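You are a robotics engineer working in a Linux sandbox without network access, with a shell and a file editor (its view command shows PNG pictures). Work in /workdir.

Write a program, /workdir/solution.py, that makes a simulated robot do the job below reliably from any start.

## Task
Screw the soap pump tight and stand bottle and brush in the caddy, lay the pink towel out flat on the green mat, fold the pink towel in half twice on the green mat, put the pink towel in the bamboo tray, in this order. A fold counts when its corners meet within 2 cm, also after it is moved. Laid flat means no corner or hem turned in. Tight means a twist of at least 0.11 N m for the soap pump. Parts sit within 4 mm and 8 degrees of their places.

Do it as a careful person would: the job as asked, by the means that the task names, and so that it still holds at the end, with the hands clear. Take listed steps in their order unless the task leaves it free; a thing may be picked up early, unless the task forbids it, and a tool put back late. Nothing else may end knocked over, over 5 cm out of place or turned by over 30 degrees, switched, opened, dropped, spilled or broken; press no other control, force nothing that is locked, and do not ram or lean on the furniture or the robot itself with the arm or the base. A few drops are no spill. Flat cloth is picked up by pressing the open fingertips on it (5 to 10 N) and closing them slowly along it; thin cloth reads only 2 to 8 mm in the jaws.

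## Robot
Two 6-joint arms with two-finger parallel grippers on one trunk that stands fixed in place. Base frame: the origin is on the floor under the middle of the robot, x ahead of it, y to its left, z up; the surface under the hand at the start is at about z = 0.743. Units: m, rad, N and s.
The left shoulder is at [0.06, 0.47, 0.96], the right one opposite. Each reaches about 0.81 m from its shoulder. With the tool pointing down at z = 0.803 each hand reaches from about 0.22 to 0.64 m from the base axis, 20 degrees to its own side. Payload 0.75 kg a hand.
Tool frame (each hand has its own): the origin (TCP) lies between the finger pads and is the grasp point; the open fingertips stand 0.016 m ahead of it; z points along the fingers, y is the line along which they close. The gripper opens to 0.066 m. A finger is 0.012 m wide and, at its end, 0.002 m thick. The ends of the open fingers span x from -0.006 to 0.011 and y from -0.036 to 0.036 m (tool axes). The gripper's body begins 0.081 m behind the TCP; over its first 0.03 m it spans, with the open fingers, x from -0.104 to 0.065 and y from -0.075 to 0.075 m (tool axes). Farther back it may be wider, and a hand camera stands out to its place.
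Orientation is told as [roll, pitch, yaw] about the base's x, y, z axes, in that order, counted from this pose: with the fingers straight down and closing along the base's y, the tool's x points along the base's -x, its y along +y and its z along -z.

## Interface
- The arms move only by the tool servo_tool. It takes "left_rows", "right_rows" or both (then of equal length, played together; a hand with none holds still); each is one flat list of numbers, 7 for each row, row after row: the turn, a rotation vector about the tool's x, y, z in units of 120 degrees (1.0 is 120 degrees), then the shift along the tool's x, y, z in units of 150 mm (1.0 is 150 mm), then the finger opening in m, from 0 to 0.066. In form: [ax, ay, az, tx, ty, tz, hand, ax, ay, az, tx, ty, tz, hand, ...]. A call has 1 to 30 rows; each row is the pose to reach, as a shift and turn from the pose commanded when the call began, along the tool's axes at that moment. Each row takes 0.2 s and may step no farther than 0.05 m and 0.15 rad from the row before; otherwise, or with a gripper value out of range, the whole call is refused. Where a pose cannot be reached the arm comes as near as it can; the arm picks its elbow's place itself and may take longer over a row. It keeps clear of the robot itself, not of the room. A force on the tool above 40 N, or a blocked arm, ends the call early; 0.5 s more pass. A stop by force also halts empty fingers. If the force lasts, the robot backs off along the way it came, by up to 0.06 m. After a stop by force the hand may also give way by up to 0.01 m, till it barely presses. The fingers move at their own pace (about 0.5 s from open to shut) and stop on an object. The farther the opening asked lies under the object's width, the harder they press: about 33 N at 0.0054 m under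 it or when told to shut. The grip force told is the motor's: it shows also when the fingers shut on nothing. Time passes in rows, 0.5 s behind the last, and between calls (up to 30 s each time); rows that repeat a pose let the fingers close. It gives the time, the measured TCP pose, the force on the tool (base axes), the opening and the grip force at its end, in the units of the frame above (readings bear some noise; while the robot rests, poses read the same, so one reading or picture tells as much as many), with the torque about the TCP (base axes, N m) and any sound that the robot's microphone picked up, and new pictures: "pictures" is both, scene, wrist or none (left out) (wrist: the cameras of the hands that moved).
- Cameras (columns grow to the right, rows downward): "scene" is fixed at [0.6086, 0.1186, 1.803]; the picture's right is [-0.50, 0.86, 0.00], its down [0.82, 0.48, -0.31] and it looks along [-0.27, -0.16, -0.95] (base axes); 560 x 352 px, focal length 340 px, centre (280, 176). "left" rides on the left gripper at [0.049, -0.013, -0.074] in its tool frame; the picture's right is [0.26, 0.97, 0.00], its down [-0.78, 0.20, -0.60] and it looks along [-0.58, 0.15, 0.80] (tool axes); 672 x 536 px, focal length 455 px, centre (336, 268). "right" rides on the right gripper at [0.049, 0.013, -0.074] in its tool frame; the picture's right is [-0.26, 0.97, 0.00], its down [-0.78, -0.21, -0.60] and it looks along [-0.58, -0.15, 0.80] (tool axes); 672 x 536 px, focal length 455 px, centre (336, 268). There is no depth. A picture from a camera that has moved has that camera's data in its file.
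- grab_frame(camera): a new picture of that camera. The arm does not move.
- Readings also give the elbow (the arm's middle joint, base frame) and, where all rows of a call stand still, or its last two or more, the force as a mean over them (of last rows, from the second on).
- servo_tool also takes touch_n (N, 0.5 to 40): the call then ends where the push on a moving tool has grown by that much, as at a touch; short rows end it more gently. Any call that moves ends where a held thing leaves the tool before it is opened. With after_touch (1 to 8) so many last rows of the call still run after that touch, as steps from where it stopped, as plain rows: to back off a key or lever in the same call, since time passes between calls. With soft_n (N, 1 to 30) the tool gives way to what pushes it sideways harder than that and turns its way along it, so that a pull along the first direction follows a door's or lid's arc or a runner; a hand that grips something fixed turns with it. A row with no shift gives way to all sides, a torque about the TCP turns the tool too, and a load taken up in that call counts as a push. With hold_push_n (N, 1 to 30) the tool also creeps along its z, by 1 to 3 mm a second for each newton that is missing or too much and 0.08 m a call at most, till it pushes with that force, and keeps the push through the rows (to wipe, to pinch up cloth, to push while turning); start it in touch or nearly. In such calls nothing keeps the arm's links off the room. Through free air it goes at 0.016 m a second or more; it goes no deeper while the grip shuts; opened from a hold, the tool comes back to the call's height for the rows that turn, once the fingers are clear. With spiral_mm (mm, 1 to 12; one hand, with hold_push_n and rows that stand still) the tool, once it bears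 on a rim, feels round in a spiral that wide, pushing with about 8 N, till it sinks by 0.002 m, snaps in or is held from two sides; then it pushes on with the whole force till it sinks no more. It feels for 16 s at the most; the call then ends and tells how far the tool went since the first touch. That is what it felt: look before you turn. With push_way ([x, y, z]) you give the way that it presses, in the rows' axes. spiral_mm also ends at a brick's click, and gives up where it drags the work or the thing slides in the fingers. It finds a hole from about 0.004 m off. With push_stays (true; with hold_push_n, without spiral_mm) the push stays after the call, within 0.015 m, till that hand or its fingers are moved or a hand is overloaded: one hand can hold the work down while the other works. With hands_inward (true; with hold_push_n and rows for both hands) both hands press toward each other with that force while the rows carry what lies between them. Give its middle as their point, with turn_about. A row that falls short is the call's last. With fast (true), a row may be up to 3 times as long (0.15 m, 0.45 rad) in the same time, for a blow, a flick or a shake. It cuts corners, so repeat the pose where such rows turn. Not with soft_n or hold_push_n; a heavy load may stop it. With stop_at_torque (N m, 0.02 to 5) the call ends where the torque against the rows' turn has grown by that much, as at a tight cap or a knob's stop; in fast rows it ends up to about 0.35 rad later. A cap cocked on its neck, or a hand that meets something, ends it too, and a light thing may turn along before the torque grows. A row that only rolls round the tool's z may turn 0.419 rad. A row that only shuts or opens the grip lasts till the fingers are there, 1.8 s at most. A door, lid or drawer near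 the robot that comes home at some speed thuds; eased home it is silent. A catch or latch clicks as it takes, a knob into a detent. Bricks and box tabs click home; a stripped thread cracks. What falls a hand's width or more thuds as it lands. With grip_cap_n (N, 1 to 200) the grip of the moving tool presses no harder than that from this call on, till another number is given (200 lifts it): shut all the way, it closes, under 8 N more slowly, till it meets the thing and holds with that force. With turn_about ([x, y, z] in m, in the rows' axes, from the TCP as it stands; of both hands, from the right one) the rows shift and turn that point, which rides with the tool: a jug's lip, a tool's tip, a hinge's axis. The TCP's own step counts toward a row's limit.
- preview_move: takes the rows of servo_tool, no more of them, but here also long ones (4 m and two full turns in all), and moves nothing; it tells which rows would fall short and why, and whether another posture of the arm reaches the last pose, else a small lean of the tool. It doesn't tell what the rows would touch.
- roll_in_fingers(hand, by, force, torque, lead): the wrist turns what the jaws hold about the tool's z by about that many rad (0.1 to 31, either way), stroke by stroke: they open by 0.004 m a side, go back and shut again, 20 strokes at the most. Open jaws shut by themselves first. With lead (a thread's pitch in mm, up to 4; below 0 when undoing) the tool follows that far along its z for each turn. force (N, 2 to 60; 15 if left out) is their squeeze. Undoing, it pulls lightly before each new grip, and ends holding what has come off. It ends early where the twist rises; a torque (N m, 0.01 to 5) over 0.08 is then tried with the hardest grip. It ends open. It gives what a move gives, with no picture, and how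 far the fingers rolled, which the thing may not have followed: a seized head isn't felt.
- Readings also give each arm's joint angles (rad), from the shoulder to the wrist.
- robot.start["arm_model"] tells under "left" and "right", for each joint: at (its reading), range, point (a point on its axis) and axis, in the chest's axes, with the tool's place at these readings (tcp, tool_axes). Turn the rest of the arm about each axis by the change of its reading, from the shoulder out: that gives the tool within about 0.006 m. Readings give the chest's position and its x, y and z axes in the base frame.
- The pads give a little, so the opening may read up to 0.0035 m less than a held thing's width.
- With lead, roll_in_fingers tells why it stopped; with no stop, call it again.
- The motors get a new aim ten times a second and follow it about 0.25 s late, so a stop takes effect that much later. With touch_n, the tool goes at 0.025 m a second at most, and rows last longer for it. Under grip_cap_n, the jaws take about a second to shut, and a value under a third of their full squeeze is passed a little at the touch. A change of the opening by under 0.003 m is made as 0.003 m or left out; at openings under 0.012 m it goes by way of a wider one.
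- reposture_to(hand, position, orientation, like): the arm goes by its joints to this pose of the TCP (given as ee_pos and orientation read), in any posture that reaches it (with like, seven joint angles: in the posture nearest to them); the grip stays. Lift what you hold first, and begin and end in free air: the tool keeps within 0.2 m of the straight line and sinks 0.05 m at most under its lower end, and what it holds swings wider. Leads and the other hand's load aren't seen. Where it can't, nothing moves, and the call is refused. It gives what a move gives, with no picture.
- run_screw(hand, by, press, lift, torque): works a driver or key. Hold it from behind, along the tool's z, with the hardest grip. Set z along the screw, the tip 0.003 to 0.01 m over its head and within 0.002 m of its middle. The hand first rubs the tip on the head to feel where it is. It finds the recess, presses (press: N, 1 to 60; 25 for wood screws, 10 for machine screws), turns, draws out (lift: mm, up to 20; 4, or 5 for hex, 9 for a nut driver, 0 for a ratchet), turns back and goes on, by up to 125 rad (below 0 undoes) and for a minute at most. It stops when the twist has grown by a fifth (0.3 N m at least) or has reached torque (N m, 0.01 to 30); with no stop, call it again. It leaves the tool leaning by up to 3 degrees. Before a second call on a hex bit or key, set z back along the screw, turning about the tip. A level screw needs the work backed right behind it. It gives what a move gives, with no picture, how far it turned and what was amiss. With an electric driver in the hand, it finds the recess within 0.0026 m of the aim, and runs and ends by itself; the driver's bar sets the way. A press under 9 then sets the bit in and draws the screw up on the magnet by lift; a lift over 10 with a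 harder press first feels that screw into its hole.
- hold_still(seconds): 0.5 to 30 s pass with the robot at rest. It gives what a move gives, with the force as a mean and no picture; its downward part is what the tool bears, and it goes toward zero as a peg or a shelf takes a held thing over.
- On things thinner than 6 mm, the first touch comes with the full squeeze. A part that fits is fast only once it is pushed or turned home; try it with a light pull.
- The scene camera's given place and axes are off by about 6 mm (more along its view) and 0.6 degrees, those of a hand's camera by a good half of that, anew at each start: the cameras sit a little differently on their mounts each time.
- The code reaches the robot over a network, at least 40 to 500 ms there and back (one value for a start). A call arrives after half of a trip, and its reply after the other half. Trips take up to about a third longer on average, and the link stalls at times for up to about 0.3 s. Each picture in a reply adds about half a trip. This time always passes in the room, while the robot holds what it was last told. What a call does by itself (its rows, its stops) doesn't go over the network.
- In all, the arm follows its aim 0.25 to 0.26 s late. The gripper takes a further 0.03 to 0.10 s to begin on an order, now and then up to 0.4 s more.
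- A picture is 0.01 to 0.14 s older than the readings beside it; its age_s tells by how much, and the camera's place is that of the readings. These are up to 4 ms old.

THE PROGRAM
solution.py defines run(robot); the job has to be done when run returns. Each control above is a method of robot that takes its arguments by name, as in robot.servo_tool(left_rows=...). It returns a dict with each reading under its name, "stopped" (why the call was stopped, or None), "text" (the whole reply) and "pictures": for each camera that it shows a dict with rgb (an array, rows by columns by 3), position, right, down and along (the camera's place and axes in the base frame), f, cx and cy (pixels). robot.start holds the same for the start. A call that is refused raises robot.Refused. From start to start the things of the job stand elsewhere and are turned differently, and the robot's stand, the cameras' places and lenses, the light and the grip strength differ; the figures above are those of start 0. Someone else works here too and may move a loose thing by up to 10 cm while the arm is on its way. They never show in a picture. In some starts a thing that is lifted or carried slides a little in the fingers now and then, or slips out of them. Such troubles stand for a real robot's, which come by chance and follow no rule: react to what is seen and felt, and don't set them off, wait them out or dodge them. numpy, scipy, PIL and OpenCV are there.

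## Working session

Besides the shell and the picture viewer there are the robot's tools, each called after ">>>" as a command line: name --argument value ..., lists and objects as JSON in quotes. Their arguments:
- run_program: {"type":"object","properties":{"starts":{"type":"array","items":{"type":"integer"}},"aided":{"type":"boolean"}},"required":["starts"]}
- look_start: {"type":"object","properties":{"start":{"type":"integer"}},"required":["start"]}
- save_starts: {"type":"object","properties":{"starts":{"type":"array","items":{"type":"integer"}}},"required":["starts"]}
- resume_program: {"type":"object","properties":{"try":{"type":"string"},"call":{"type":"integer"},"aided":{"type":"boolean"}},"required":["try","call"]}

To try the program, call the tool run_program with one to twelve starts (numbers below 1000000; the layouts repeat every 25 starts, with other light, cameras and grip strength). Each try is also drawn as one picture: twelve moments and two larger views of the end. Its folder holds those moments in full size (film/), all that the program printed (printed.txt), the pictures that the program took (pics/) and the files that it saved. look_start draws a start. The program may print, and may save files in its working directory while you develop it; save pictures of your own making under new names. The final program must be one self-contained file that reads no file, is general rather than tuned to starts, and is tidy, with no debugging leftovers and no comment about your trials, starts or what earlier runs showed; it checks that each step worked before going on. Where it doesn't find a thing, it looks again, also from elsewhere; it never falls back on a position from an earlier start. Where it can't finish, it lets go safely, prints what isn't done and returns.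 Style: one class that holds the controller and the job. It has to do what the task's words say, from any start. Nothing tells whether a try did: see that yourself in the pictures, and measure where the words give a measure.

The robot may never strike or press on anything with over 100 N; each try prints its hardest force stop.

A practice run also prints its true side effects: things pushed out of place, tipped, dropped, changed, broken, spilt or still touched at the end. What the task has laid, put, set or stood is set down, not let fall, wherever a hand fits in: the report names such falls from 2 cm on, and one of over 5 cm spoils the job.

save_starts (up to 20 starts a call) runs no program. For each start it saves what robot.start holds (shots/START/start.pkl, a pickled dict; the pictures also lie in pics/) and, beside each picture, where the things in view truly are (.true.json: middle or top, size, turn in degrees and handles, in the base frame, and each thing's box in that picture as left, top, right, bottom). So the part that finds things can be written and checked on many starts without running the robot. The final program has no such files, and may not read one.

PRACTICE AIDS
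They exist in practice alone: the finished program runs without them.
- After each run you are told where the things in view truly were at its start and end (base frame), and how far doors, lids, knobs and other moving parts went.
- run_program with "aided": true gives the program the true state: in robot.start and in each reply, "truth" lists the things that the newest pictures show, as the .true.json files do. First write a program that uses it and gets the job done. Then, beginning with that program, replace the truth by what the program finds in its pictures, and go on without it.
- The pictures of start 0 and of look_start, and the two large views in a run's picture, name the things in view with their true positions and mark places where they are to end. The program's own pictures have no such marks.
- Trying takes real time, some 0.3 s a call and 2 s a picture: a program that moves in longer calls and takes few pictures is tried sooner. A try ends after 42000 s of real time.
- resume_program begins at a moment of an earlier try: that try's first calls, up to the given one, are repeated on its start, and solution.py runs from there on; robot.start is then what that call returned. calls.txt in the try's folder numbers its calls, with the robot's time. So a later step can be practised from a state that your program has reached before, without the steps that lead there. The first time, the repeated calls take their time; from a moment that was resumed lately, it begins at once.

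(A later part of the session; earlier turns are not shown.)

>>> run_program --starts '[100,101,102,103,104,105,106,107,108,109,110,111]' --aided true

```text
start 100: the program ran to its end; ended at 542 s after 272 calls; force stops 0; side effects: guest towel is still touched; picture: runs/023_start100/film.png
truly, at the start (base frame, m): stone caddy middle [0.323, 0.336, 0.757], turned -95.0 degrees; soap bottle middle [0.481, 0.389, 0.794], turned 145.0 degrees; nail brush middle [0.439, 0.316, 0.773], turned -94.0 degrees; soap pump middle [0.336, 0.429, 0.753], turned 58.0 degrees; pink towel middle [0.608, -0.288, 0.766], its own corners [[0.627, -0.371, 0.743], [0.671, -0.278, 0.743], [0.59, -0.146, 0.743], [0.65, -0.344, 0.805]], 20% lying open; green mat top [0.38, -0.005, 0.743], turned -90.0 degrees; towel tray top [0.37, -0.395, 0.746], turned -90.0 degrees; bamboo tray middle [0.37, -0.395, 0.751], turned -90.0 degrees
truly, at the end (base frame, m): stone caddy middle [0.323, 0.336, 0.757], turned -95.0 degrees; soap bottle middle [0.481, 0.389, 0.794], turned 145.0 degrees; nail brush middle [0.439, 0.316, 0.773], turned -94.0 degrees; soap pump middle [0.336, 0.429, 0.753], turned 58.0 degrees; pink towel middle [0.33, 0.039, 0.757], its own corners [[0.275, -0.028, 0.798], [0.25, -0.045, 0.788], [0.26, -0.07, 0.754], [0.26, -0.061, 0.747]], 27% lying open; green mat top [0.38, -0.005, 0.743], turned -90.0 degrees; towel tray top [0.37, -0.395, 0.746], turned -90.0 degrees; bamboo tray middle [0.37, -0.395, 0.751], turned -90.0 degrees
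[273.1 r2754] FLAT 0.98
[301.9 r3025] LAB (0.054, 0.045, 0.013, 0.55) [4.1, 8.0] held [[4, 14, 7], [5, -16, 7]] end [[-41, 13, -3], [-49, -12, -9]] z [10, 4] rest [-5, -9]
[328.5 r3260] LAB (0.042, 0.035, 0.011, 1.0) [4.4, 3.2] held [[3, 15, 0], [2, -2, 25]] end [[-31, 14, 0], [-26, -15, -5]] z [13, 6] rest [-10, 0]
[346.6 r3361] RETRY the towel's corners could not be picked up
[398.7 r3643] FLAT 0.97
[436.1 r3838] FOLD1 [[-9, -1, 1], [-20, -14, 13]]
[462.7 r3982] SLID 0.5 want [[-12, 0], [-12, 0]] top [[-10, -6], [-8, 4]] base [[-12, -2], [-11, 2]]
[475.0 r4082] SLID 0.5 want [[8, -6], [8, -6]] top [[5, -1], [10, -8]] base [[3, -3], [11, -7]]
[487.8 r4208] SLID 0.5 want [[16, 8], [7, -8]] top [[10, 5], [11, -5]] base [[10, 3], [5, 3]]
[499.9 r4302] SLID 0.5 want [[16, 6], [1, 0]] top [[13, 6], [-2, 4]] base [[13, 4], [-2, 6]]
[506.7 r4316] DRAGGED [[-1, -10, 7], [-16, -12, 9]]
[541.5 r4512] TIMEUP

start 101: the program ran to its end; ended at 518 s after 337 calls; force stops 2, the hardest at 53 N; side effects: guest towel is still touched; picture: runs/023_start101/film.png
truly, at the start (base frame, m): stone caddy middle [0.296, 0.326, 0.757], turned -91.0 degrees; soap bottle middle [0.643, 0.304, 0.794], turned 84.0 degrees; nail brush middle [0.384, 0.435, 0.773], turned -124.0 degrees; soap pump middle [0.527, 0.312, 0.753], turned -164.0 degrees; pink towel middle [0.669, -0.269, 0.766], its own corners [[0.662, -0.347, 0.743], [0.741, -0.283, 0.743], [0.706, -0.124, 0.743], [0.702, -0.325, 0.813]], 20% lying open; green mat top [0.38, -0.005, 0.743], turned -90.0 degrees; towel tray top [0.37, -0.395, 0.746], turned -90.0 degrees; bamboo tray middle [0.37, -0.395, 0.751], turned -90.0 degrees
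truly, at the end (base frame, m): stone caddy middle [0.296, 0.326, 0.757], turned -91.0 degrees; soap bottle middle [0.643, 0.304, 0.794], turned 84.0 degrees; nail brush middle [0.384, 0.435, 0.773], turned -124.0 degrees; soap pump middle [0.527, 0.312, 0.753], turned -164.0 degrees; pink towel middle [0.357, 0.032, 0.757], its own corners [[0.288, -0.064, 0.755], [0.281, -0.056, 0.761], [0.305, -0.085, 0.746], [0.289, -0.081, 0.746]], 26% lying open; green mat top [0.38, -0.005, 0.743], turned -90.0 degrees; towel tray top [0.37, -0.395, 0.746], turned -90.0 degrees; bamboo tray middle [0.37, -0.395, 0.751], turned -90.0 degrees; teal t-shirt middle [0.437, 0.72, 0.742], its own corners (two of the hem, then the upper outer ends) [[0.205, 0.553, 0.742], [0.205, 0.886, 0.742], [0.551, 0.972, 0.743], [0.551, 0.467, 0.743]], the middle of its top edge [0.639, 0.72, 0.742], 100% lying open
[170.4 r1776] FLAT 0.97
[193.0 r1978] LAB (0.042, 0.035, 0.011, 0.55) [5.8, 3.6] held [[4, 12, 0], [16, -13, -6]] end [[-45, 11, -6], [-49, -5, -10]] z [5, 4] rest [-8, -7]
[213.9 r2174] LAB (0.054, 0.045, 0.009, 1.0) [8.6, 5.0] held [[3, 12, 1], [1, -11, 5]] end [[-41, 13, 1], [-44, -13, 3]] z [12, 11] rest [-2, -4]
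[234.9 r2379] LAB (0.054, 0.03, 0.01, 0.55) [4.0, 4.7] held [[4, 13, 2], [1, -7, 15]] end [[-31, 11, 0], [-55, -8, -10]] z [10, 3] rest [-2, -15]
[255.8 r2597] LAB (0.054, 0.045, 0.013, 1.0) [6.8, 6.5] held [[3, 12, 6], [2, -13, 1]] end [[-42, 12, 0], [-38, -10, 1]] z [14, 15] rest [-9, 1]
[276.4 r2801] LAB (0.042, 0.035, 0.011, 0.55) [4.0, 4.3] held [[4, 14, 2], [1, -13, 2]] end [[-31, 16, -3], [-32, -8, -2]] z [8, 11] rest [-6, -6]
[343.5 r3298] FOLD1 [[-6, 3, 17], [-4, -18, 19]]
[363.0 r3393] SLID 1.0 want [[-12, 0], [-12, 0]] top [[-10, -4], [-8, 5]] base [[-12, -3], [-13, 2]]
[370.6 r3457] SLID 1.0 want [[8, -6], [8, -6]] top [[4, -3], [8, -5]] base [[4, -4], [9, -4]]
[378.8 r3531] SLID 1.0 want [[2, 10], [2, -13]] top [[5, 7], [3, -7]] base [[4, 0], [1, -5]]
[386.4 r3590] SLID 1.0 want [[1, 3], [0, -11]] top [[0, 1], [2, -5]] base [[-1, -1], [1, 0]]
[391.5 r3607] DRAGGED [[1, -2, 19], [0, -9, 14]]
[430.4 r3842] FOLD2 28.2 [[0, 0, 0], [0, 3, 12], [5, 14, 14], [8, 27, 21]]
[461.1 r4094] MOVED 37.6 [[0, 0, 0], [-31, -4, 1], [-34, 0, 17], [-36, 11, 27]]
[492.7 r4303] MOVED 22.4 [[0, 0, 0], [-7, -4, 6], [-2, 8, 12], [-3, 18, 19]]
[517.9 r4517] TIMEUP

start 102: the program ran to its end; ended at 532 s after 339 calls; force stops 1, the hardest at 53 N; side effects: none; picture: runs/023_start102/film.png
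truly, at the start (base frame, m): stone caddy middle [0.318, 0.327, 0.757], turned -92.0 degrees; soap bottle middle [0.471, 0.311, 0.794], turned -99.0 degrees; nail brush middle [0.373, 0.415, 0.773], turned 129.0 degrees; soap pump middle [0.564, 0.314, 0.753], turned -39.0 degrees; pink towel middle [0.623, -0.269, 0.765], its own corners [[0.632, -0.345, 0.743], [0.689, -0.262, 0.743], [0.626, -0.123, 0.743], [0.663, -0.326, 0.806]], 21% lying open; green mat top [0.38, -0.005, 0.743], turned -90.0 degrees; towel tray top [0.37, -0.395, 0.746], turned -90.0 degrees; bamboo tray middle [0.37, -0.395, 0.751], turned -90.0 degrees
truly, at the end (base frame, m): stone caddy middle [0.318, 0.327, 0.757], turned -92.0 degrees; soap bottle middle [0.471, 0.311, 0.794], turned -99.0 degrees; nail brush middle [0.373, 0.415, 0.773], turned 129.0 degrees; soap pump middle [0.564, 0.314, 0.753], turned -39.0 degrees; pink towel middle [0.35, -0.402, 0.759], its own corners [[0.433, -0.478, 0.771], [0.442, -0.478, 0.76], [0.463, -0.472, 0.755], [0.452, -0.479, 0.749]], 26% lying open; green mat top [0.38, -0.005, 0.743], turned -90.0 degrees; towel tray top [0.37, -0.397, 0.746], turned -91.0 degrees; bamboo tray middle [0.37, -0.397, 0.751], turned -91.0 degrees; teal t-shirt middle [0.437, 0.72, 0.742], its own corners (two of the hem, then the upper outer ends) [[0.205, 0.553, 0.742], [0.205, 0.886, 0.742], [0.551, 0.972, 0.743], [0.551, 0.467, 0.743]], the middle of its top edge [0.639, 0.72, 0.742], 100% lying open
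[195.7 r1826] FLAT 0.98
[220.0 r2019] LAB (0.054, 0.045, 0.009, 0.55) [8.6, 4.6] held [[0, 11, -2], [-5, -12, 7]] end [[-52, 16, 2], [-65, -6, -11]] z [14, 3] rest [-4, -12]
[242.5 r2224] LAB (0.054, 0.03, 0.01, 1.0) [3.8, 3.8] held [[0, 16, 4], [-6, -8, 0]] end [[-41, 15, -1], [-51, -6, 5]] z [11, 15] rest [0, -3]
[258.1 r2332] RETRY the towel's corners could not be picked up
[272.6 r2387] FLAT 0.97
[302.8 r2632] FOLD1 [[11, -4, 1], [-6, -15, 16]]
[323.6 r2766] SLID 0.25 want [[-12, 0], [-12, 0]] top [[-6, -2], [-11, 5]] base [[-7, -2], [-12, 3]]
[331.9 r2867] SLID 0.25 want [[8, -6], [8, -6]] top [[5, -2], [10, -7]] base [[3, -3], [9, -5]]
[340.5 r2958] SLID 0.25 want [[3, 6], [9, -12]] top [[3, 4], [6, -9]] base [[3, 4], [-2, 1]]
[348.8 r3048] SLID 0.25 want [[3, 6], [1, -2]] top [[2, 4], [-1, 0]] base [[2, 3], [-2, 0]]
[354.3 r3067] DRAGGED [[0, -6, 5], [-3, -13, 10]]
[395.1 r3329] FOLD2 28.2 [[0, 0, 0], [1, -3, 6], [-5, 12, 10], [-2, 25, 20]]
[427.3 r3555] MOVED 30.6 [[0, 0, 0], [2, -8, 9], [-5, 8, 11], [-4, 22, 23]]
[459.8 r3785] MOVED 54.6 [[0, 0, 0], [-49, -24, 15], [-52, -10, 19], [-47, 1, 33]]
[493.2 r4010] MOVED 30.1 [[0, 0, 0], [-17, -20, 11], [-20, -6, 23], [-15, 10, 40]]
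[529.5 r4306] TRAY 30.6 [[0, 0, 0], [11, 7, 6], [-10, 1, 11], [-19, 1, 22]]

start 103: the program ran to its end; ended at 564 s after 317 calls; force stops 1, the hardest at 40 N; side effects: guest towel is still touched; picture: runs/023_start103/film.png
truly, at the start (base frame, m): stone caddy middle [0.351, 0.332, 0.757], turned -110.0 degrees; soap bottle middle [0.636, 0.335, 0.794], turned -66.0 degrees; nail brush middle [0.465, 0.317, 0.773], turned 95.0 degrees; soap pump middle [0.538, 0.422, 0.753], turned -82.0 degrees; pink towel middle [0.644, -0.282, 0.765], its own corners [[0.685, -0.366, 0.743], [0.707, -0.257, 0.743], [0.628, -0.142, 0.743], [0.687, -0.354, 0.796]], 21% lying open; green mat top [0.43, -0.005, 0.743], turned -90.0 degrees; towel tray top [0.42, -0.395, 0.746], turned -90.0 degrees; bamboo tray middle [0.42, -0.395, 0.751], turned -90.0 degrees
truly, at the end (base frame, m): stone caddy middle [0.351, 0.332, 0.757], turned -110.0 degrees; soap bottle middle [0.636, 0.335, 0.794], turned -66.0 degrees; nail brush middle [0.465, 0.317, 0.773], turned 95.0 degrees; soap pump middle [0.538, 0.422, 0.753], turned -82.0 degrees; pink towel middle [0.358, 0.068, 0.76], its own corners [[0.305, -0.045, 0.762], [0.292, -0.031, 0.788], [0.276, 0.135, 0.757], [0.339, -0.024, 0.754]], 23% lying open; green mat top [0.43, -0.005, 0.743], turned -90.0 degrees; towel tray top [0.42, -0.395, 0.746], turned -90.0 degrees; bamboo tray middle [0.42, -0.395, 0.751], turned -90.0 degrees; teal t-shirt middle [0.487, 0.72, 0.742], its own corners (two of the hem, then the upper outer ends) [[0.255, 0.553, 0.742], [0.255, 0.886, 0.742], [0.601, 0.972, 0.743], [0.601, 0.467, 0.743]], the middle of its top edge [0.689, 0.72, 0.742], 100% lying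 open
[170.2 r1552] FLAT 0.98
[196.5 r1808] LAB (0.054, 0.03, 0.01, 0.55) [4.9, 4.2] held [[9, 18, 3], [1, -10, 6]] end [[-32, 22, 1], [-40, -7, 2]] z [13, 13] rest [1, 0]
[220.9 r2003] LAB (0.054, 0.045, 0.013, 1.0) [3.8, 4.0] held [[2, 11, 3], [0, -7, 17]] end [[-35, 14, 0], [-22, -12, -11]] z [16, 4] rest [1, 1]
[245.4 r2212] LAB (0.042, 0.035, 0.011, 0.55) [3.8, 4.2] held [[2, 6, 11], [1, -14, 0]] end [[-37, 10, -5], [-35, -10, -2]] z [7, 11] rest [-10, -5]
[269.9 r2462] LAB (0.054, 0.045, 0.009, 1.0) [5.3, 4.2] held [[2, 13, 5], [1, -12, 1]] end [[-39, 11, 5], [-50, -9, 0]] z [12, 11] rest [0, -13]
[294.3 r2716] LAB (0.054, 0.03, 0.01, 0.55) [4.2, 3.8] held [[3, 11, 0], [2, -12, 5]] end [[-37, 14, 2], [-41, -11, -3]] z [13, 8] rest [0, 0]
[332.5 r2955] FOLD1 [[-24, 2, 13], [-2, -11, 15]]
[357.1 r3108] SLID 0.5 want [[-12, 0], [-12, 0]] top [[-11, -4], [-9, 5]] base [[-7, -3], [-11, 2]]
[367.3 r3207] SLID 0.5 want [[8, -6], [8, -6]] top [[0, 0], [8, -5]] base [[0, 0], [7, -3]]
[378.1 r3306] SLID 0.5 want [[6, 4], [21, -11]] top [[5, 1], [20, -9]] base [[1, -5], [18, -6]]
[388.6 r3391] SLID 0.5 want [[2, -2], [19, -8]] top [[1, -3], [21, -5]] base [[1, -5], [21, -4]]
[394.4 r3407] DRAGGED [[-19, -1, 11], [-2, -4, 16]]
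[438.2 r3658] FOLD2 22.2 [[0, 0, 0], [-17, 0, 3], [-22, -3, 8], [-18, 4, 17]]
[474.8 r3932] MOVED 24.2 [[-15, -11, 0], [0, 0, 0], [-21, -12, 2], [-24, -3, 13]]
[511.4 r4230] MOVED 26.9 [[0, 0, 0], [14, 10, 3], [-4, -10, 4], [-11, 1, 13]]
[548.8 r4443] MOVED 190.4 [[0, 0, 0], [35, 13, 0], [-2, 4, 8], [-12, 190, 11]]
[564.0 r4527] TIMEUP

start 104: the program ran to its end; ended at 527 s after 282 calls; force stops 0; side effects: none; picture: runs/023_start104/film.png
truly, at the start (base frame, m): stone caddy middle [0.452, 0.424, 0.757], turned -177.0 degrees; soap bottle middle [0.387, 0.31, 0.794], turned -93.0 degrees; nail brush middle [0.651, 0.266, 0.773], turned -64.0 degrees; soap pump middle [0.63, 0.415, 0.753], turned -33.0 degrees; pink towel middle [0.634, -0.274, 0.769], its own corners [[0.618, -0.348, 0.742], [0.701, -0.291, 0.743], [0.667, -0.14, 0.743], [0.673, -0.276, 0.807]], 18% lying open; green mat top [0.43, -0.005, 0.743], turned -90.0 degrees; towel tray top [0.42, -0.395, 0.746], turned -90.0 degrees; teal t-shirt middle [0.487, 0.72, 0.742], its own corners (two of the hem, then the upper outer ends) [[0.255, 0.553, 0.742], [0.255, 0.886, 0.742], [0.601, 0.972, 0.743], [0.601, 0.467, 0.743]], the middle of its top edge [0.689, 0.72, 0.742], 100% lying open
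truly, at the end (base frame, m): stone caddy middle [0.452, 0.424, 0.757], turned -177.0 degrees; soap bottle middle [0.387, 0.31, 0.794], turned -93.0 degrees; nail brush middle [0.651, 0.266, 0.773], turned -64.0 degrees; soap pump middle [0.63, 0.415, 0.753], turned -33.0 degrees; pink towel middle [0.342, 0.055, 0.756], its own corners [[0.287, -0.063, 0.753], [0.286, -0.059, 0.764], [0.286, -0.044, 0.746], [0.291, -0.06, 0.747]], 26% lying open; green mat top [0.43, -0.005, 0.743], turned -90.0 degrees; towel tray top [0.42, -0.396, 0.746], turned -90.0 degrees; bamboo tray middle [0.42, -0.396, 0.751], turned -90.0 degrees; teal t-shirt middle [0.487, 0.72, 0.742], its own corners (two of the hem, then the upper outer ends) [[0.255, 0.553, 0.742], [0.255, 0.886, 0.742], [0.601, 0.972, 0.743], [0.601, 0.467, 0.743]], the middle of its top edge [0.689, 0.72, 0.742], 100% lying open
[202.2 r2101] FLAT 0.97
[230.2 r2326] LAB (0.054, 0.045, 0.013, 1.0) [4.0, 3.1] held [[0, 14, 2], [0, -16, 27]] end [[-40, 12, 6], [-26, -25, -8]] z [14, 4] rest [-2, 0]
[256.6 r2598] LAB (0.042, 0.035, 0.011, 0.55) [2.8, 4.8] held [[-1, 12, 9], [8, -14, 8]] end [[-11, 14, -4], [-34, -13, -3]] z [9, 3] rest [2, -12]
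[282.1 r2864] LAB (0.054, 0.045, 0.009, 1.0) [3.0, 4.6] held [[0, -23, 27], [14, -18, 8]] end [[-41, -5, -2], [-53, -17, -9]] z [7, 3] rest [1, -12]
[307.1 r3108] LAB (0.054, 0.03, 0.01, 0.55) [4.6, 4.8] held [[0, 6, 5], [10, -15, 7]] end [[-37, 7, 2], [-51, -14, -4]] z [15, 3] rest [1, -19]
[332.4 r3343] LAB (0.054, 0.045, 0.013, 1.0) [3.8, 4.8] held [[13, 10, -7], [7, -15, 13]] end [[-51, 5, -12], [-49, -14, -5]] z [4, 3] rest [-5, -12]
[372.2 r3544] FOLD1 [[2, 0, 12], [-1, -5, 16]]
[397.7 r3678] SLID 1.0 want [[-12, 0], [-12, 0]] top [[-6, -6], [-13, 3]] base [[-7, -3], [-15, 4]]
[408.6 r3774] SLID 1.0 want [[8, -6], [8, -6]] top [[4, -4], [7, -4]] base [[5, -2], [5, -2]]
[419.7 r3865] SLID 1.0 want [[1, 2], [-6, -5]] top [[3, 0], [-5, -3]] base [[1, 0], [-4, -4]]
[430.5 r3952] SLID 1.0 want [[-1, 2], [-5, -6]] top [[0, 1], [-1, -3]] base [[0, 1], [-1, -1]]
[436.7 r3969] DRAGGED [[5, -4, 9], [1, -10, 12]]
[482.6 r4242] FOLD2 7.2 [[0, 0, 0], [6, -4, 5], [1, -7, 11], [2, -2, 20]]
[520.6 r4499] MOVED 19.0 [[0, 0, 0], [5, -16, 1], [1, -19, 7], [0, -15, 18]]
[526.3 r4515] TIMEUP

start 105: the program ran to its end; ended at 597 s after 326 calls; force stops 2, the hardest at 51 N; side effects: guest towel is still touched; picture: runs/023_start105/film.png
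truly, at the start (base frame, m): stone caddy middle [0.284, 0.33, 0.757], turned -97.0 degrees; soap bottle middle [0.413, 0.376, 0.794], turned -164.0 degrees; nail brush middle [0.353, 0.48, 0.773], turned -92.0 degrees; soap pump middle [0.51, 0.29, 0.753], turned 64.0 degrees; pink towel middle [0.632, -0.25, 0.767], its own corners [[0.628, -0.329, 0.743], [0.698, -0.251, 0.743], [0.63, -0.104, 0.744], [0.694, -0.275, 0.799]], 20% lying open; green mat top [0.38, -0.005, 0.743], turned -90.0 degrees; towel tray top [0.37, -0.395, 0.746], turned -90.0 degrees; bamboo tray middle [0.37, -0.395, 0.751], turned -90.0 degrees
truly, at the end (base frame, m): stone caddy middle [0.284, 0.33, 0.757], turned -97.0 degrees; soap bottle middle [0.413, 0.376, 0.794], turned -164.0 degrees; nail brush middle [0.353, 0.48, 0.773], turned -92.0 degrees; soap pump middle [0.51, 0.29, 0.753], turned 64.0 degrees; pink towel middle [0.357, 0.065, 0.767], its own corners [[0.29, -0.014, 0.795], [0.29, 0.002, 0.801], [0.326, -0.006, 0.787], [0.319, -0.027, 0.778]], 20% lying open; towel tray top [0.37, -0.396, 0.746], turned -90.0 degrees; teal t-shirt middle [0.437, 0.72, 0.742], its own corners (two of the hem, then the upper outer ends) [[0.205, 0.553, 0.742], [0.205, 0.886, 0.742], [0.551, 0.972, 0.743], [0.551, 0.467, 0.743]], the middle of its top edge [0.639, 0.72, 0.742], 100% lying open; bamboo tray middle [0.37, -0.396, 0.751], turned -90.0 degrees
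[150.1 r1322] RETRY the towel's corners could not be picked up
[228.9 r1891] FLAT 1.0
[255.0 r2089] LAB (0.042, 0.035, 0.011, 1.0) [4.2, 3.7] held [[6, 18, 0], [6, -12, 3]] end [[-33, 17, -2], [-38, -14, -2]] z [10, 9] rest [-11, -14]
[286.3 r2357] LAB (0.054, 0.045, 0.009, 0.55) [2.5, 3.2] held [[6, 17, 5], [4, -12, 22]] end [[-8, 16, -1], [-28, -18, -7]] z [8, 3] rest [-8, -4]
[310.3 r2591] LAB (0.054, 0.03, 0.01, 1.0) [5.1, 5.6] held [[15, 17, -4], [7, -15, 1]] end [[-28, 14, -6], [-31, -12, -2]] z [7, 9] rest [-7, -3]
[334.3 r2821] LAB (0.054, 0.045, 0.013, 0.55) [8.5, 4.6] held [[7, 17, 0], [5, -8, 5]] end [[-40, 15, 1], [-38, -8, -7]] z [16, 9] rest [-13, -1]
[359.0 r3039] LAB (0.042, 0.035, 0.011, 1.0) [3.7, 3.7] held [[7, 12, 8], [6, -14, 0]] end [[-29, 9, -7], [-35, -12, -1]] z [7, 11] rest [-10, -13]
[429.3 r3459] FOLD1 [[-32, 10, 5], [-12, -19, 19]]
[454.0 r3576] SLID 0.25 want [[-12, 0], [-12, 0]] top [[-12, -4], [-9, 6]] base [[-13, -2], [-14, 3]]
[464.3 r3673] SLID 0.25 want [[8, -6], [8, -6]] top [[5, -4], [8, -6]] base [[3, -6], [8, -6]]
[475.5 r3775] SLID 0.25 want [[9, 11], [27, -21]] top [[9, 7], [24, -19]] base [[0, -9], [17, -11]]
[486.4 r3869] SLID 0.25 want [[0, -5], [20, -13]] top [[1, -5], [15, -7]] base [[0, -5], [11, -3]]
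[492.8 r3887] DRAGGED [[-16, 1, 10], [1, -3, 18]]
[543.0 r4194] FOLD2 39.8 [[0, 0, 0], [-15, 1, 8], [-23, 24, 10], [-19, 35, 19]]
[579.7 r4407] MOVED 35.8 [[-22, -9, 0], [0, 0, 0], [-30, 5, 3], [-31, 18, 12]]
[596.0 r4527] TIMEUP

start 106: the program ran to its end; ended at 555 s after 346 calls; force stops 0; side effects: none; picture: runs/023_start106/film.png
truly, at the start (base frame, m): stone caddy middle [0.283, 0.34, 0.757], turned -65.0 degrees; soap bottle middle [0.561, 0.325, 0.794], turned -143.0 degrees; nail brush middle [0.466, 0.305, 0.773], turned 9.0 degrees; soap pump middle [0.465, 0.382, 0.753], turned -140.0 degrees; pink towel middle [0.605, -0.322, 0.765], its own corners [[0.577, -0.397, 0.743], [0.674, -0.341, 0.743], [0.676, -0.194, 0.743], [0.582, -0.399, 0.8]], 20% lying open; green mat top [0.38, -0.005, 0.743], turned -90.0 degrees; towel tray top [0.37, -0.395, 0.746], turned -90.0 degrees; bamboo tray middle [0.37, -0.395, 0.751], turned -90.0 degrees
truly, at the end (base frame, m): stone caddy middle [0.283, 0.34, 0.757], turned -65.0 degrees; soap bottle middle [0.561, 0.325, 0.794], turned -143.0 degrees; nail brush middle [0.466, 0.305, 0.773], turned 9.0 degrees; soap pump middle [0.465, 0.382, 0.753], turned -140.0 degrees; pink towel middle [0.378, -0.406, 0.759], its own corners [[0.493, -0.462, 0.758], [0.489, -0.466, 0.765], [0.483, -0.452, 0.749], [0.498, -0.449, 0.751]], 26% lying open; green mat top [0.38, -0.005, 0.743], turned -90.0 degrees; towel tray top [0.37, -0.395, 0.746], turned -90.0 degrees; bamboo tray middle [0.37, -0.395, 0.751], turned -90.0 degrees; teal t-shirt middle [0.437, 0.72, 0.742], its own corners (two of the hem, then the upper outer ends) [[0.205, 0.553, 0.742], [0.205, 0.886, 0.742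], [0.551, 0.972, 0.743], [0.551, 0.467, 0.743]], the middle of its top edge [0.639, 0.72, 0.742], 100% lying open
[177.4 r1512] FLAT 0.98
[202.4 r1765] LAB (0.054, 0.045, 0.009, 1.0) [8.8, 4.8] held [[-3, 9, 1], [15, -14, -5]] end [[-61, 5, -2], [-54, -12, -9]] z [10, 3] rest [-15, -9]
[224.7 r1968] LAB (0.054, 0.03, 0.01, 0.55) [7.3, 3.7] held [[-3, 8, 1], [19, -9, -2]] end [[-46, 7, 0], [-50, -10, -9]] z [13, 3] rest [0, -5]
[247.2 r2175] LAB (0.054, 0.045, 0.013, 1.0) [8.4, 4.6] held [[-3, 11, 0], [0, -9, 14]] end [[-47, 11, -3], [-57, -11, -11]] z [14, 4] rest [-1, -14]
[269.0 r2358] LAB (0.042, 0.035, 0.011, 0.55) [3.7, 2.6] held [[-2, 14, -5], [-2, -12, 19]] end [[-27, 14, 5], [-31, -16, -9]] z [18, 4] rest [-3, -3]
[291.4 r2604] LAB (0.054, 0.045, 0.009, 1.0) [3.7, 4.6] held [[12, 12, -2], [0, -17, 14]] end [[-61, 7, -7], [-51, -12, -6]] z [3, 3] rest [-12, -5]
[325.6 r2817] FOLD1 [[8, -5, 16], [0, -12, 19]]
[346.9 r2962] SLID 0.5 want [[-12, 0], [-12, 0]] top [[-8, -4], [-8, 6]] base [[-7, -3], [-7, 4]]
[355.5 r3048] SLID 0.5 want [[8, -6], [8, -6]] top [[3, -5], [10, -5]] base [[3, -4], [8, -4]]
[363.9 r3137] SLID 0.5 want [[1, 6], [-9, -4]] top [[5, 9], [-7, -1]] base [[3, 7], [-8, -1]]
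[372.3 r3216] SLID 0.5 want [[-1, 4], [-10, -4]] top [[0, 2], [-7, 0]] base [[1, 0], [-6, 0]]
[378.1 r3233] DRAGGED [[9, -4, 14], [0, -10, 17]]
[417.4 r3448] FOLD2 22.1 [[0, 0, 0], [7, -3, 7], [-4, 11, 9], [0, 18, 17]]
[450.1 r3702] MOVED 24.8 [[0, 0, 0], [4, -10, 5], [-9, -1, 9], [-12, 9, 16]]
[482.9 r3955] MOVED 21.4 [[0, 0, 0], [3, -14, 3], [-10, -8, 8], [-14, -1, 17]]
[516.1 r4210] MOVED 17.1 [[0, 0, 0], [4, -14, 1], [-8, -11, 9], [-12, -8, 17]]
[552.4 r4466] TRAY 19.2 [[0, 0, 0], [15, 3, 2], [10, -10, 9], [6, -14, 16]]

start 107: the program ran to its end; ended at 502 s after 274 calls; force stops 2, the hardest at 40 N; side effects: guest towel is still touched; picture: runs/023_start107/film.png
truly, at the start (base frame, m): stone caddy middle [0.318, 0.373, 0.757], turned -94.0 degrees; soap bottle middle [0.557, 0.359, 0.794], turned -137.0 degrees; nail brush middle [0.5, 0.467, 0.773], turned -123.0 degrees; soap pump middle [0.278, 0.465, 0.753], turned -59.0 degrees; pink towel middle [0.621, -0.244, 0.769], its own corners [[0.607, -0.316, 0.743], [0.688, -0.258, 0.743], [0.65, -0.104, 0.743], [0.645, -0.299, 0.805]], 19% lying open; green mat top [0.38, 0.045, 0.743], turned -90.0 degrees; towel tray top [0.37, -0.345, 0.746], turned -90.0 degrees; bamboo tray middle [0.37, -0.345, 0.751], turned -90.0 degrees
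truly, at the end (base frame, m): stone caddy middle [0.318, 0.373, 0.757], turned -94.0 degrees; soap bottle middle [0.557, 0.359, 0.794], turned -137.0 degrees; nail brush middle [0.5, 0.467, 0.773], turned -123.0 degrees; soap pump middle [0.278, 0.465, 0.753], turned -59.0 degrees; pink towel middle [0.392, 0.037, 0.746], its own corners [[0.532, -0.182, 0.745], [0.263, -0.18, 0.757], [0.25, 0.258, 0.755], [0.545, 0.246, 0.746]], 96% lying open; green mat top [0.38, 0.045, 0.743], turned -90.0 degrees; towel tray top [0.37, -0.345, 0.746], turned -90.0 degrees; bamboo tray middle [0.37, -0.345, 0.751], turned -90.0 degrees
[ 82.6 r 764] RETRY the towel slipped from the fingers
[307.1 r3188] RETRY the towel's corners could not be picked up
[350.4 r3410] FLAT 0.99
[375.0 r3574] LAB (0.054, 0.03, 0.01, 1.0) [4.2, 3.9] held [[3, 16, 4], [5, -15, 1]] end [[-40, 17, 8], [-37, -13, 5]] z [17, 15] rest [-5, -10]
[397.3 r3767] LAB (0.054, 0.045, 0.013, 0.55) [4.9, 7.0] held [[3, 11, 17], [6, -17, 5]] end [[-55, 16, -13], [-51, -9, -11]] z [3, 3] rest [-10, -15]
[419.2 r3926] LAB (0.042, 0.035, 0.011, 1.0) [4.9, 4.2] held [[3, 16, 2], [4, -14, 1]] end [[-31, 14, 1], [-31, -16, -1]] z [14, 11] rest [-8, -8]
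[443.5 r4133] LAB (0.054, 0.045, 0.009, 0.55) [2.6, 5.7] held [[2, 14, 19], [5, -15, 7]] end [[-24, 21, -1], [-59, -5, -9]] z [8, 4] rest [-19, -3]
[466.2 r4295] LAB (0.054, 0.03, 0.01, 1.0) [4.7, 3.9] held [[3, 10, 9], [5, -14, 4]] end [[-36, 10, 4], [-36, -10, 1]] z [16, 13] rest [-4, -3]
[501.7 r4508] TIMEUP

start 108: the program ran to its end; ended at 556 s after 337 calls; force stops 1, the hardest at 40 N; side effects: guest towel is still touched; picture: runs/023_start108/film.png
truly, at the start (base frame, m): stone caddy middle [0.291, 0.32, 0.757], turned -91.0 degrees; soap bottle middle [0.432, 0.364, 0.794], turned 60.0 degrees; nail brush middle [0.235, 0.408, 0.773], turned -165.0 degrees; soap pump middle [0.649, 0.261, 0.753], turned 78.0 degrees; pink towel middle [0.618, -0.275, 0.768], its own corners [[0.625, -0.35, 0.743], [0.683, -0.265, 0.743], [0.605, -0.134, 0.743], [0.667, -0.306, 0.811]], 18% lying open; green mat top [0.38, -0.005, 0.743], turned -90.0 degrees; towel tray top [0.37, -0.395, 0.746], turned -90.0 degrees; bamboo tray middle [0.37, -0.395, 0.751], turned -90.0 degrees
truly, at the end (base frame, m): stone caddy middle [0.291, 0.32, 0.757], turned -91.0 degrees; soap bottle middle [0.432, 0.364, 0.794], turned 60.0 degrees; nail brush middle [0.235, 0.408, 0.773], turned -165.0 degrees; soap pump middle [0.649, 0.261, 0.753], turned 78.0 degrees; pink towel middle [0.359, 0.049, 0.759], its own corners [[0.301, -0.049, 0.787], [0.295, -0.038, 0.794], [0.309, -0.044, 0.761], [0.304, -0.044, 0.771]], 23% lying open; green mat top [0.38, -0.005, 0.743], turned -90.0 degrees; towel tray top [0.37, -0.395, 0.746], turned -90.0 degrees; bamboo tray middle [0.37, -0.395, 0.751], turned -90.0 degrees; teal t-shirt middle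 [0.437, 0.72, 0.742], its own corners (two of the hem, then the upper outer ends) [[0.205, 0.553, 0.742], [0.205, 0.886, 0.742], [0.551, 0.972, 0.743], [0.551, 0.467, 0.743]], the middle of its top edge [0.639, 0.72, 0.742], 100% lying open
[228.1 r2208] FLAT 0.94
[252.5 r2425] LAB (0.054, 0.045, 0.013, 0.55) [4.1, 5.0] held [[4, 10, 1], [1, -14, -1]] end [[-74, 5, -6], [-45, -9, -9]] z [9, 6] rest [-4, -1]
[274.9 r2650] LAB (0.042, 0.035, 0.011, 1.0) [3.8, 6.1] held [[5, 16, 1], [3, -10, 14]] end [[-33, 17, -1], [-38, -14, -7]] z [12, 6] rest [-13, -4]
[299.0 r2895] LAB (0.054, 0.045, 0.009, 0.55) [5.0, 3.8] held [[5, 13, 11], [1, -9, 5]] end [[-38, 13, 0], [-44, -7, -1]] z [9, 9] rest [-5, -1]
[321.3 r3089] LAB (0.054, 0.03, 0.01, 1.0) [5.0, 5.0] held [[4, 14, 7], [2, -13, 6]] end [[-34, 13, 5], [-41, -10, -1]] z [15, 9] rest [0, 0]
[347.6 r3322] LAB (0.054, 0.045, 0.013, 0.55) [3.6, 3.8] held [[5, 11, 15], [2, -12, 7]] end [[-35, 16, -7], [-45, -9, -6]] z [6, 8] rest [-12, -2]
[414.5 r3691] FOLD1 [[-2, 1, 19], [-13, -18, 20]]
[436.3 r3800] SLID 0.25 want [[-12, 0], [-12, 0]] top [[-7, -4], [-6, 3]] base [[-11, -1], [-8, 2]]
[445.3 r3875] SLID 0.25 want [[8, -6], [8, -6]] top [[3, -4], [8, -5]] base [[2, -4], [9, -4]]
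[454.6 r3953] SLID 0.25 want [[8, 13], [1, -9]] top [[9, 14], [0, 0]] base [[2, 3], [-1, 0]]
[463.4 r4027] SLID 0.25 want [[1, 2], [0, -9]] top [[-1, 2], [0, -1]] base [[0, 0], [0, 0]]
[469.0 r4044] DRAGGED [[0, 0, 18], [-2, -8, 18]]
[508.9 r4275] FOLD2 10.8 [[0, 0, 0], [-3, -1, 7], [3, -10, 13], [5, -4, 25]]
[542.7 r4466] MOVED 13.0 [[0, 0, 0], [-4, -1, 6], [1, -13, 10], [-3, -5, 21]]
[555.9 r4529] TIMEUP

start 109: the program ran to its end; ended at 540 s after 346 calls; force stops 2, the hardest at 40 N; side effects: guest towel is still touched; picture: runs/023_start109/film.png
truly, at the start (base frame, m): stone caddy middle [0.294, 0.362, 0.757], turned -110.0 degrees; soap bottle middle [0.428, 0.371, 0.794], turned -100.0 degrees; nail brush middle [0.642, 0.382, 0.773], turned -155.0 degrees; soap pump middle [0.524, 0.304, 0.753], turned 122.0 degrees; pink towel middle [0.593, -0.275, 0.765], its own corners [[0.622, -0.346, 0.743], [0.662, -0.253, 0.743], [0.585, -0.125, 0.743], [0.643, -0.32, 0.799]], 21% lying open; green mat top [0.38, -0.005, 0.743], turned -90.0 degrees; towel tray top [0.37, -0.395, 0.746], turned -90.0 degrees; teal t-shirt middle [0.437, 0.72, 0.742], its own corners (two of the hem, then the upper outer ends) [[0.205, 0.553, 0.742], [0.205, 0.886, 0.742], [0.551, 0.972, 0.743], [0.551, 0.467, 0.743]], the middle of its top edge [0.639, 0.72, 0.742], 100% lying open; bamboo tray middle [0.37, -0.395, 0.751], turned -90.0 degrees
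truly, at the end (base frame, m): stone caddy middle [0.294, 0.362, 0.757], turned -110.0 degrees; soap bottle middle [0.428, 0.371, 0.794], turned -100.0 degrees; nail brush middle [0.642, 0.382, 0.773], turned -155.0 degrees; soap pump middle [0.519, 0.302, 0.754], turned 156.0 degrees; pink towel middle [0.356, 0.165, 0.91], its own corners [[0.293, 0.118, 0.97], [0.302, 0.141, 1.016], [0.309, 0.14, 0.971], [0.31, 0.12, 0.955]], 10% lying open; green mat top [0.38, -0.005, 0.743], turned -90.0 degrees; towel tray top [0.37, -0.395, 0.746], turned -90.0 degrees; teal t-shirt middle [0.437, 0.72, 0.742], its own corners (two of the hem, then the upper outer ends) [[0.205, 0.553, 0.742], [0.205, 0.886, 0.742], [0.551, 0.972, 0.743], [0.551, 0.467, 0.743]], the middle of its top edge [0.639, 0.72, 0.742], 100% lying open
[102.3 r 941] RETRY the towel slipped from the fingers
[231.8 r2180] FLAT 0.98
[254.3 r2373] LAB (0.042, 0.035, 0.011, 0.55) [4.2, 4.2] held [[4, 18, 0], [0, -15, 2]] end [[-33, 15, -3], [-36, -13, -2]] z [8, 9] rest [-9, -7]
[277.6 r2619] LAB (0.054, 0.045, 0.009, 1.0) [4.2, 3.8] held [[5, 18, 7], [1, -11, 7]] end [[-46, 20, -1], [-47, -12, 0]] z [10, 11] rest [-9, -8]
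[297.8 r2818] LAB (0.054, 0.03, 0.01, 0.55) [3.8, 8.7] held [[4, 11, 3], [2, -9, -2]] end [[-36, 14, -2], [-46, -8, 4]] z [9, 15] rest [-3, -8]
[325.9 r3092] LAB (0.054, 0.045, 0.013, 1.0) [5.7, 4.2] held [[5, 17, 11], [1, -13, 4]] end [[-37, 16, 0], [-41, -12, -1]] z [12, 13] rest [-3, -3]
[346.1 r3267] LAB (0.042, 0.035, 0.011, 0.55) [4.2, 3.8] held [[4, 14, 2], [1, -14, 1]] end [[-29, 15, -3], [-42, -6, 0]] z [10, 13] rest [-5, -19]
[406.9 r3619] FOLD1 [[-8, -2, 16], [-32, -16, 1]]
[426.0 r3717] SLID 0.5 want [[-12, 0], [-12, 0]] top [[-8, -3], [-6, 3]] base [[-2, -2], [-6, 0]]
[433.4 r3776] SLID 0.5 want [[8, -6], [8, -6]] top [[6, -2], [9, -6]] base [[2, -7], [9, -5]]
[441.8 r3857] SLID 0.5 want [[34, 4], [8, -8]] top [[41, 7], [8, -5]] base [[33, -1], [4, 3]]
[449.9 r3938] SLID 0.5 want [[26, -4], [4, 0]] top [[3, 0], [2, 1]] base [[6, 0], [3, 1]]
[455.0 r3952] DRAGGED [[-5, -8, 15], [29, 4, 0]]
[491.8 r4183] FOLD2 31.8 [[0, 0, 0], [-7, -8, 9], [-7, -5, 15], [24, -1, 26]]
[522.7 r4383] MOVED 26.4 [[-21, -15, 0], [0, 0, 0], [-23, -13, 6], [2, -7, 27]]
[540.2 r4505] TIMEUP

start 110: the program ran to its end; ended at 569 s after 347 calls; force stops 1, the hardest at 40 N; side effects: guest towel is still touched; picture: runs/023_start110/film.png
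truly, at the start (base frame, m): stone caddy middle [0.296, 0.337, 0.757], turned -92.0 degrees; soap bottle middle [0.631, 0.277, 0.794], turned -26.0 degrees; nail brush middle [0.258, 0.416, 0.773], turned -39.0 degrees; soap pump middle [0.398, 0.43, 0.753], turned -7.0 degrees; pink towel middle [0.569, -0.306, 0.768], its own corners [[0.572, -0.383, 0.743], [0.639, -0.308, 0.743], [0.582, -0.166, 0.743], [0.482, -0.275, 0.816]], 19% lying open; green mat top [0.38, -0.005, 0.743], turned -90.0 degrees; towel tray top [0.37, -0.395, 0.746], turned -90.0 degrees; bamboo tray middle [0.37, -0.395, 0.751], turned -90.0 degrees
truly, at the end (base frame, m): stone caddy middle [0.296, 0.337, 0.757], turned -92.0 degrees; soap bottle middle [0.631, 0.277, 0.794], turned -26.0 degrees; nail brush middle [0.258, 0.416, 0.773], turned -39.0 degrees; soap pump middle [0.398, 0.43, 0.753], turned -7.0 degrees; pink towel middle [0.315, -0.393, 0.765], its own corners [[0.263, -0.368, 0.769], [0.457, -0.422, 0.749], [0.266, -0.511, 0.782], [0.401, -0.413, 0.748]], 27% lying open; green mat top [0.38, -0.005, 0.743], turned -90.0 degrees; towel tray top [0.37, -0.395, 0.746], turned -90.0 degrees; bamboo tray middle [0.37, -0.395, 0.751], turned -90.0 degrees; teal t-shirt middle [0.437, 0.72, 0.742], its own corners (two of the hem, then the upper outer ends) [[0.205, 0.553, 0.742], [0.205, 0.886, 0.742], [0.551, 0.972, 0.743], [0.551, 0.467, 0.743]], the middle of its top edge [0.639, 0.72, 0.742], 100% lying open
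[153.9 r1289] FLAT 0.98
[178.4 r1483] LAB (0.054, 0.045, 0.009, 0.55) [4.0, 5.0] held [[7, 15, 4], [6, -18, 6]] end [[-32, 20, 0], [-41, -14, 0]] z [11, 11] rest [-10, -5]
[201.3 r1733] LAB (0.054, 0.03, 0.01, 1.0) [6.5, 6.8] held [[4, 11, 2], [6, -15, 16]] end [[-42, 12, -8], [-46, -13, -8]] z [3, 3] rest [-6, -7]
[232.0 r2003] LAB (0.054, 0.045, 0.013, 0.55) [3.6, 4.7] held [[6, 14, 3], [5, -14, -2]] end [[-30, 15, -4], [-24, -15, -10]] z [10, 5] rest [-9, 1]
[258.1 r2202] LAB (0.042, 0.035, 0.011, 1.0) [4.3, 2.9] held [[6, 14, 1], [4, -9, 21]] end [[-30, 12, -1], [-24, -13, -10]] z [11, 3] rest [-9, -3]
[281.3 r2440] LAB (0.054, 0.045, 0.009, 0.55) [5.0, 4.7] held [[7, 15, 1], [6, -14, 8]] end [[-28, 13, 2], [-37, -11, 0]] z [8, 10] rest [-8, 1]
[346.6 r2928] FOLD1 [[-10, -2, 13], [-3, -14, 18]]
[367.9 r3056] SLID 1.0 want [[-12, 0], [-12, 0]] top [[-10, -3], [-8, 6]] base [[-11, -2], [-13, 4]]
[377.0 r3161] SLID 1.0 want [[8, -6], [8, -6]] top [[5, -2], [8, -6]] base [[5, -3], [8, -5]]
[386.0 r3251] SLID 1.0 want [[2, 6], [5, -7]] top [[2, 4], [5, -5]] base [[0, 2], [3, -2]]
[394.5 r3326] SLID 1.0 want [[0, 4], [3, -4]] top [[1, 2], [0, 0]] base [[0, 0], [0, 0]]
[399.8 r3339] DRAGGED [[-3, -4, 11], [1, -10, 16]]
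[439.4 r3550] FOLD2 7.3 [[0, 0, 0], [-3, -3, 6], [-7, -2, 11], [-7, 2, 18]]
[473.3 r3802] MOVED 22.8 [[-6, -18, 0], [0, 0, 0], [-14, -18, 8], [-17, -15, 15]]
[507.5 r4083] MOVED 63.1 [[0, 0, 0], [3, 63, 0], [-7, 47, 0], [-17, 49, 5]]
[541.0 r4313] MOVED 178.1 [[0, 0, 0], [3, 38, 0], [-9, 24, 0], [96, 150, 10]]
[568.8 r4525] TIMEUP

start 111: the program ran to its end; ended at 457 s after 283 calls; force stops 0; side effects: none; picture: runs/023_start111/film.png
truly, at the start (base frame, m): stone caddy middle [0.281, 0.33, 0.757], turned -104.0 degrees; soap bottle middle [0.437, 0.315, 0.794], turned 53.0 degrees; nail brush middle [0.52, 0.417, 0.773], turned 18.0 degrees; soap pump middle [0.413, 0.43, 0.761], turned -62.0 degrees; pink towel middle [0.642, -0.252, 0.767], its own corners [[0.628, -0.326, 0.743], [0.708, -0.266, 0.743], [0.676, -0.115, 0.743], [0.691, -0.308, 0.796]], 19% lying open; green mat top [0.38, -0.005, 0.743], turned -90.0 degrees; towel tray top [0.37, -0.395, 0.746], turned -90.0 degrees; bamboo tray middle [0.37, -0.395, 0.751], turned -90.0 degrees
truly, at the end (base frame, m): stone caddy middle [0.281, 0.33, 0.757], turned -104.0 degrees; soap bottle middle [0.437, 0.315, 0.794], turned 53.0 degrees; nail brush middle [0.52, 0.417, 0.773], turned 18.0 degrees; soap pump middle [0.413, 0.43, 0.761], turned -62.0 degrees; pink towel middle [0.374, -0.403, 0.758], its own corners [[0.467, -0.468, 0.777], [0.482, -0.472, 0.756], [0.487, -0.46, 0.751], [0.446, -0.444, 0.748]], 27% lying open; green mat top [0.38, -0.005, 0.743], turned -90.0 degrees; towel tray top [0.37, -0.395, 0.746], turned -90.0 degrees; bamboo tray middle [0.37, -0.395, 0.751], turned -90.0 degrees; teal t-shirt middle [0.436, 0.72, 0.742], its own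 corners (two of the hem, then the upper outer ends) [[0.205, 0.553, 0.742], [0.205, 0.886, 0.742], [0.551, 0.972, 0.743], [0.551, 0.468, 0.743]], the middle of its top edge [0.639, 0.72, 0.742], 100% lying open
[159.8 r1639] FLAT 0.96
[176.6 r1758] RETRY the towel's corners could not be picked up
[191.5 r1804] FLAT 0.96
[222.5 r1985] FOLD1 [[-9, 5, 4], [-14, -22, 10]]
[243.8 r2131] SLID 0.25 want [[-12, 0], [-12, 0]] top [[-7, 0], [-8, 5]] base [[-6, -1], [-12, 4]]
[252.4 r2212] SLID 0.25 want [[8, -6], [8, -6]] top [[5, -1], [5, -3]] base [[4, -4], [4, -3]]
[261.6 r2300] SLID 0.25 want [[14, 10], [4, -14]] top [[12, 9], [4, -8]] base [[11, 8], [0, -1]]
[270.5 r2411] SLID 0.25 want [[13, 9], [0, -7]] top [[13, 8], [0, 2]] base [[12, 6], [-1, 6]]
[276.2 r2435] DRAGGED [[1, -5, 7], [-12, -15, 9]]
[317.2 r2750] FOLD2 16.4 [[0, 0, 0], [3, -5, 6], [-5, -8, 10], [5, 5, 27]]
[350.2 r3060] MOVED 18.4 [[0, 0, 0], [-6, -3, 5], [5, -4, 5], [-4, 12, 20]]
[384.7 r3346] MOVED 19.7 [[0, 0, 0], [-6, -1, 5], [6, -3, 6], [-4, 14, 21]]
[417.6 r3612] MOVED 23.4 [[0, 0, 0], [10, -4, 6], [-1, 1, 8], [2, 18, 18]]
[453.8 r3910] TRAY 45.6 [[0, 0, 0], [41, -16, 3], [36, -28, 8], [21, -24, 29]]
```

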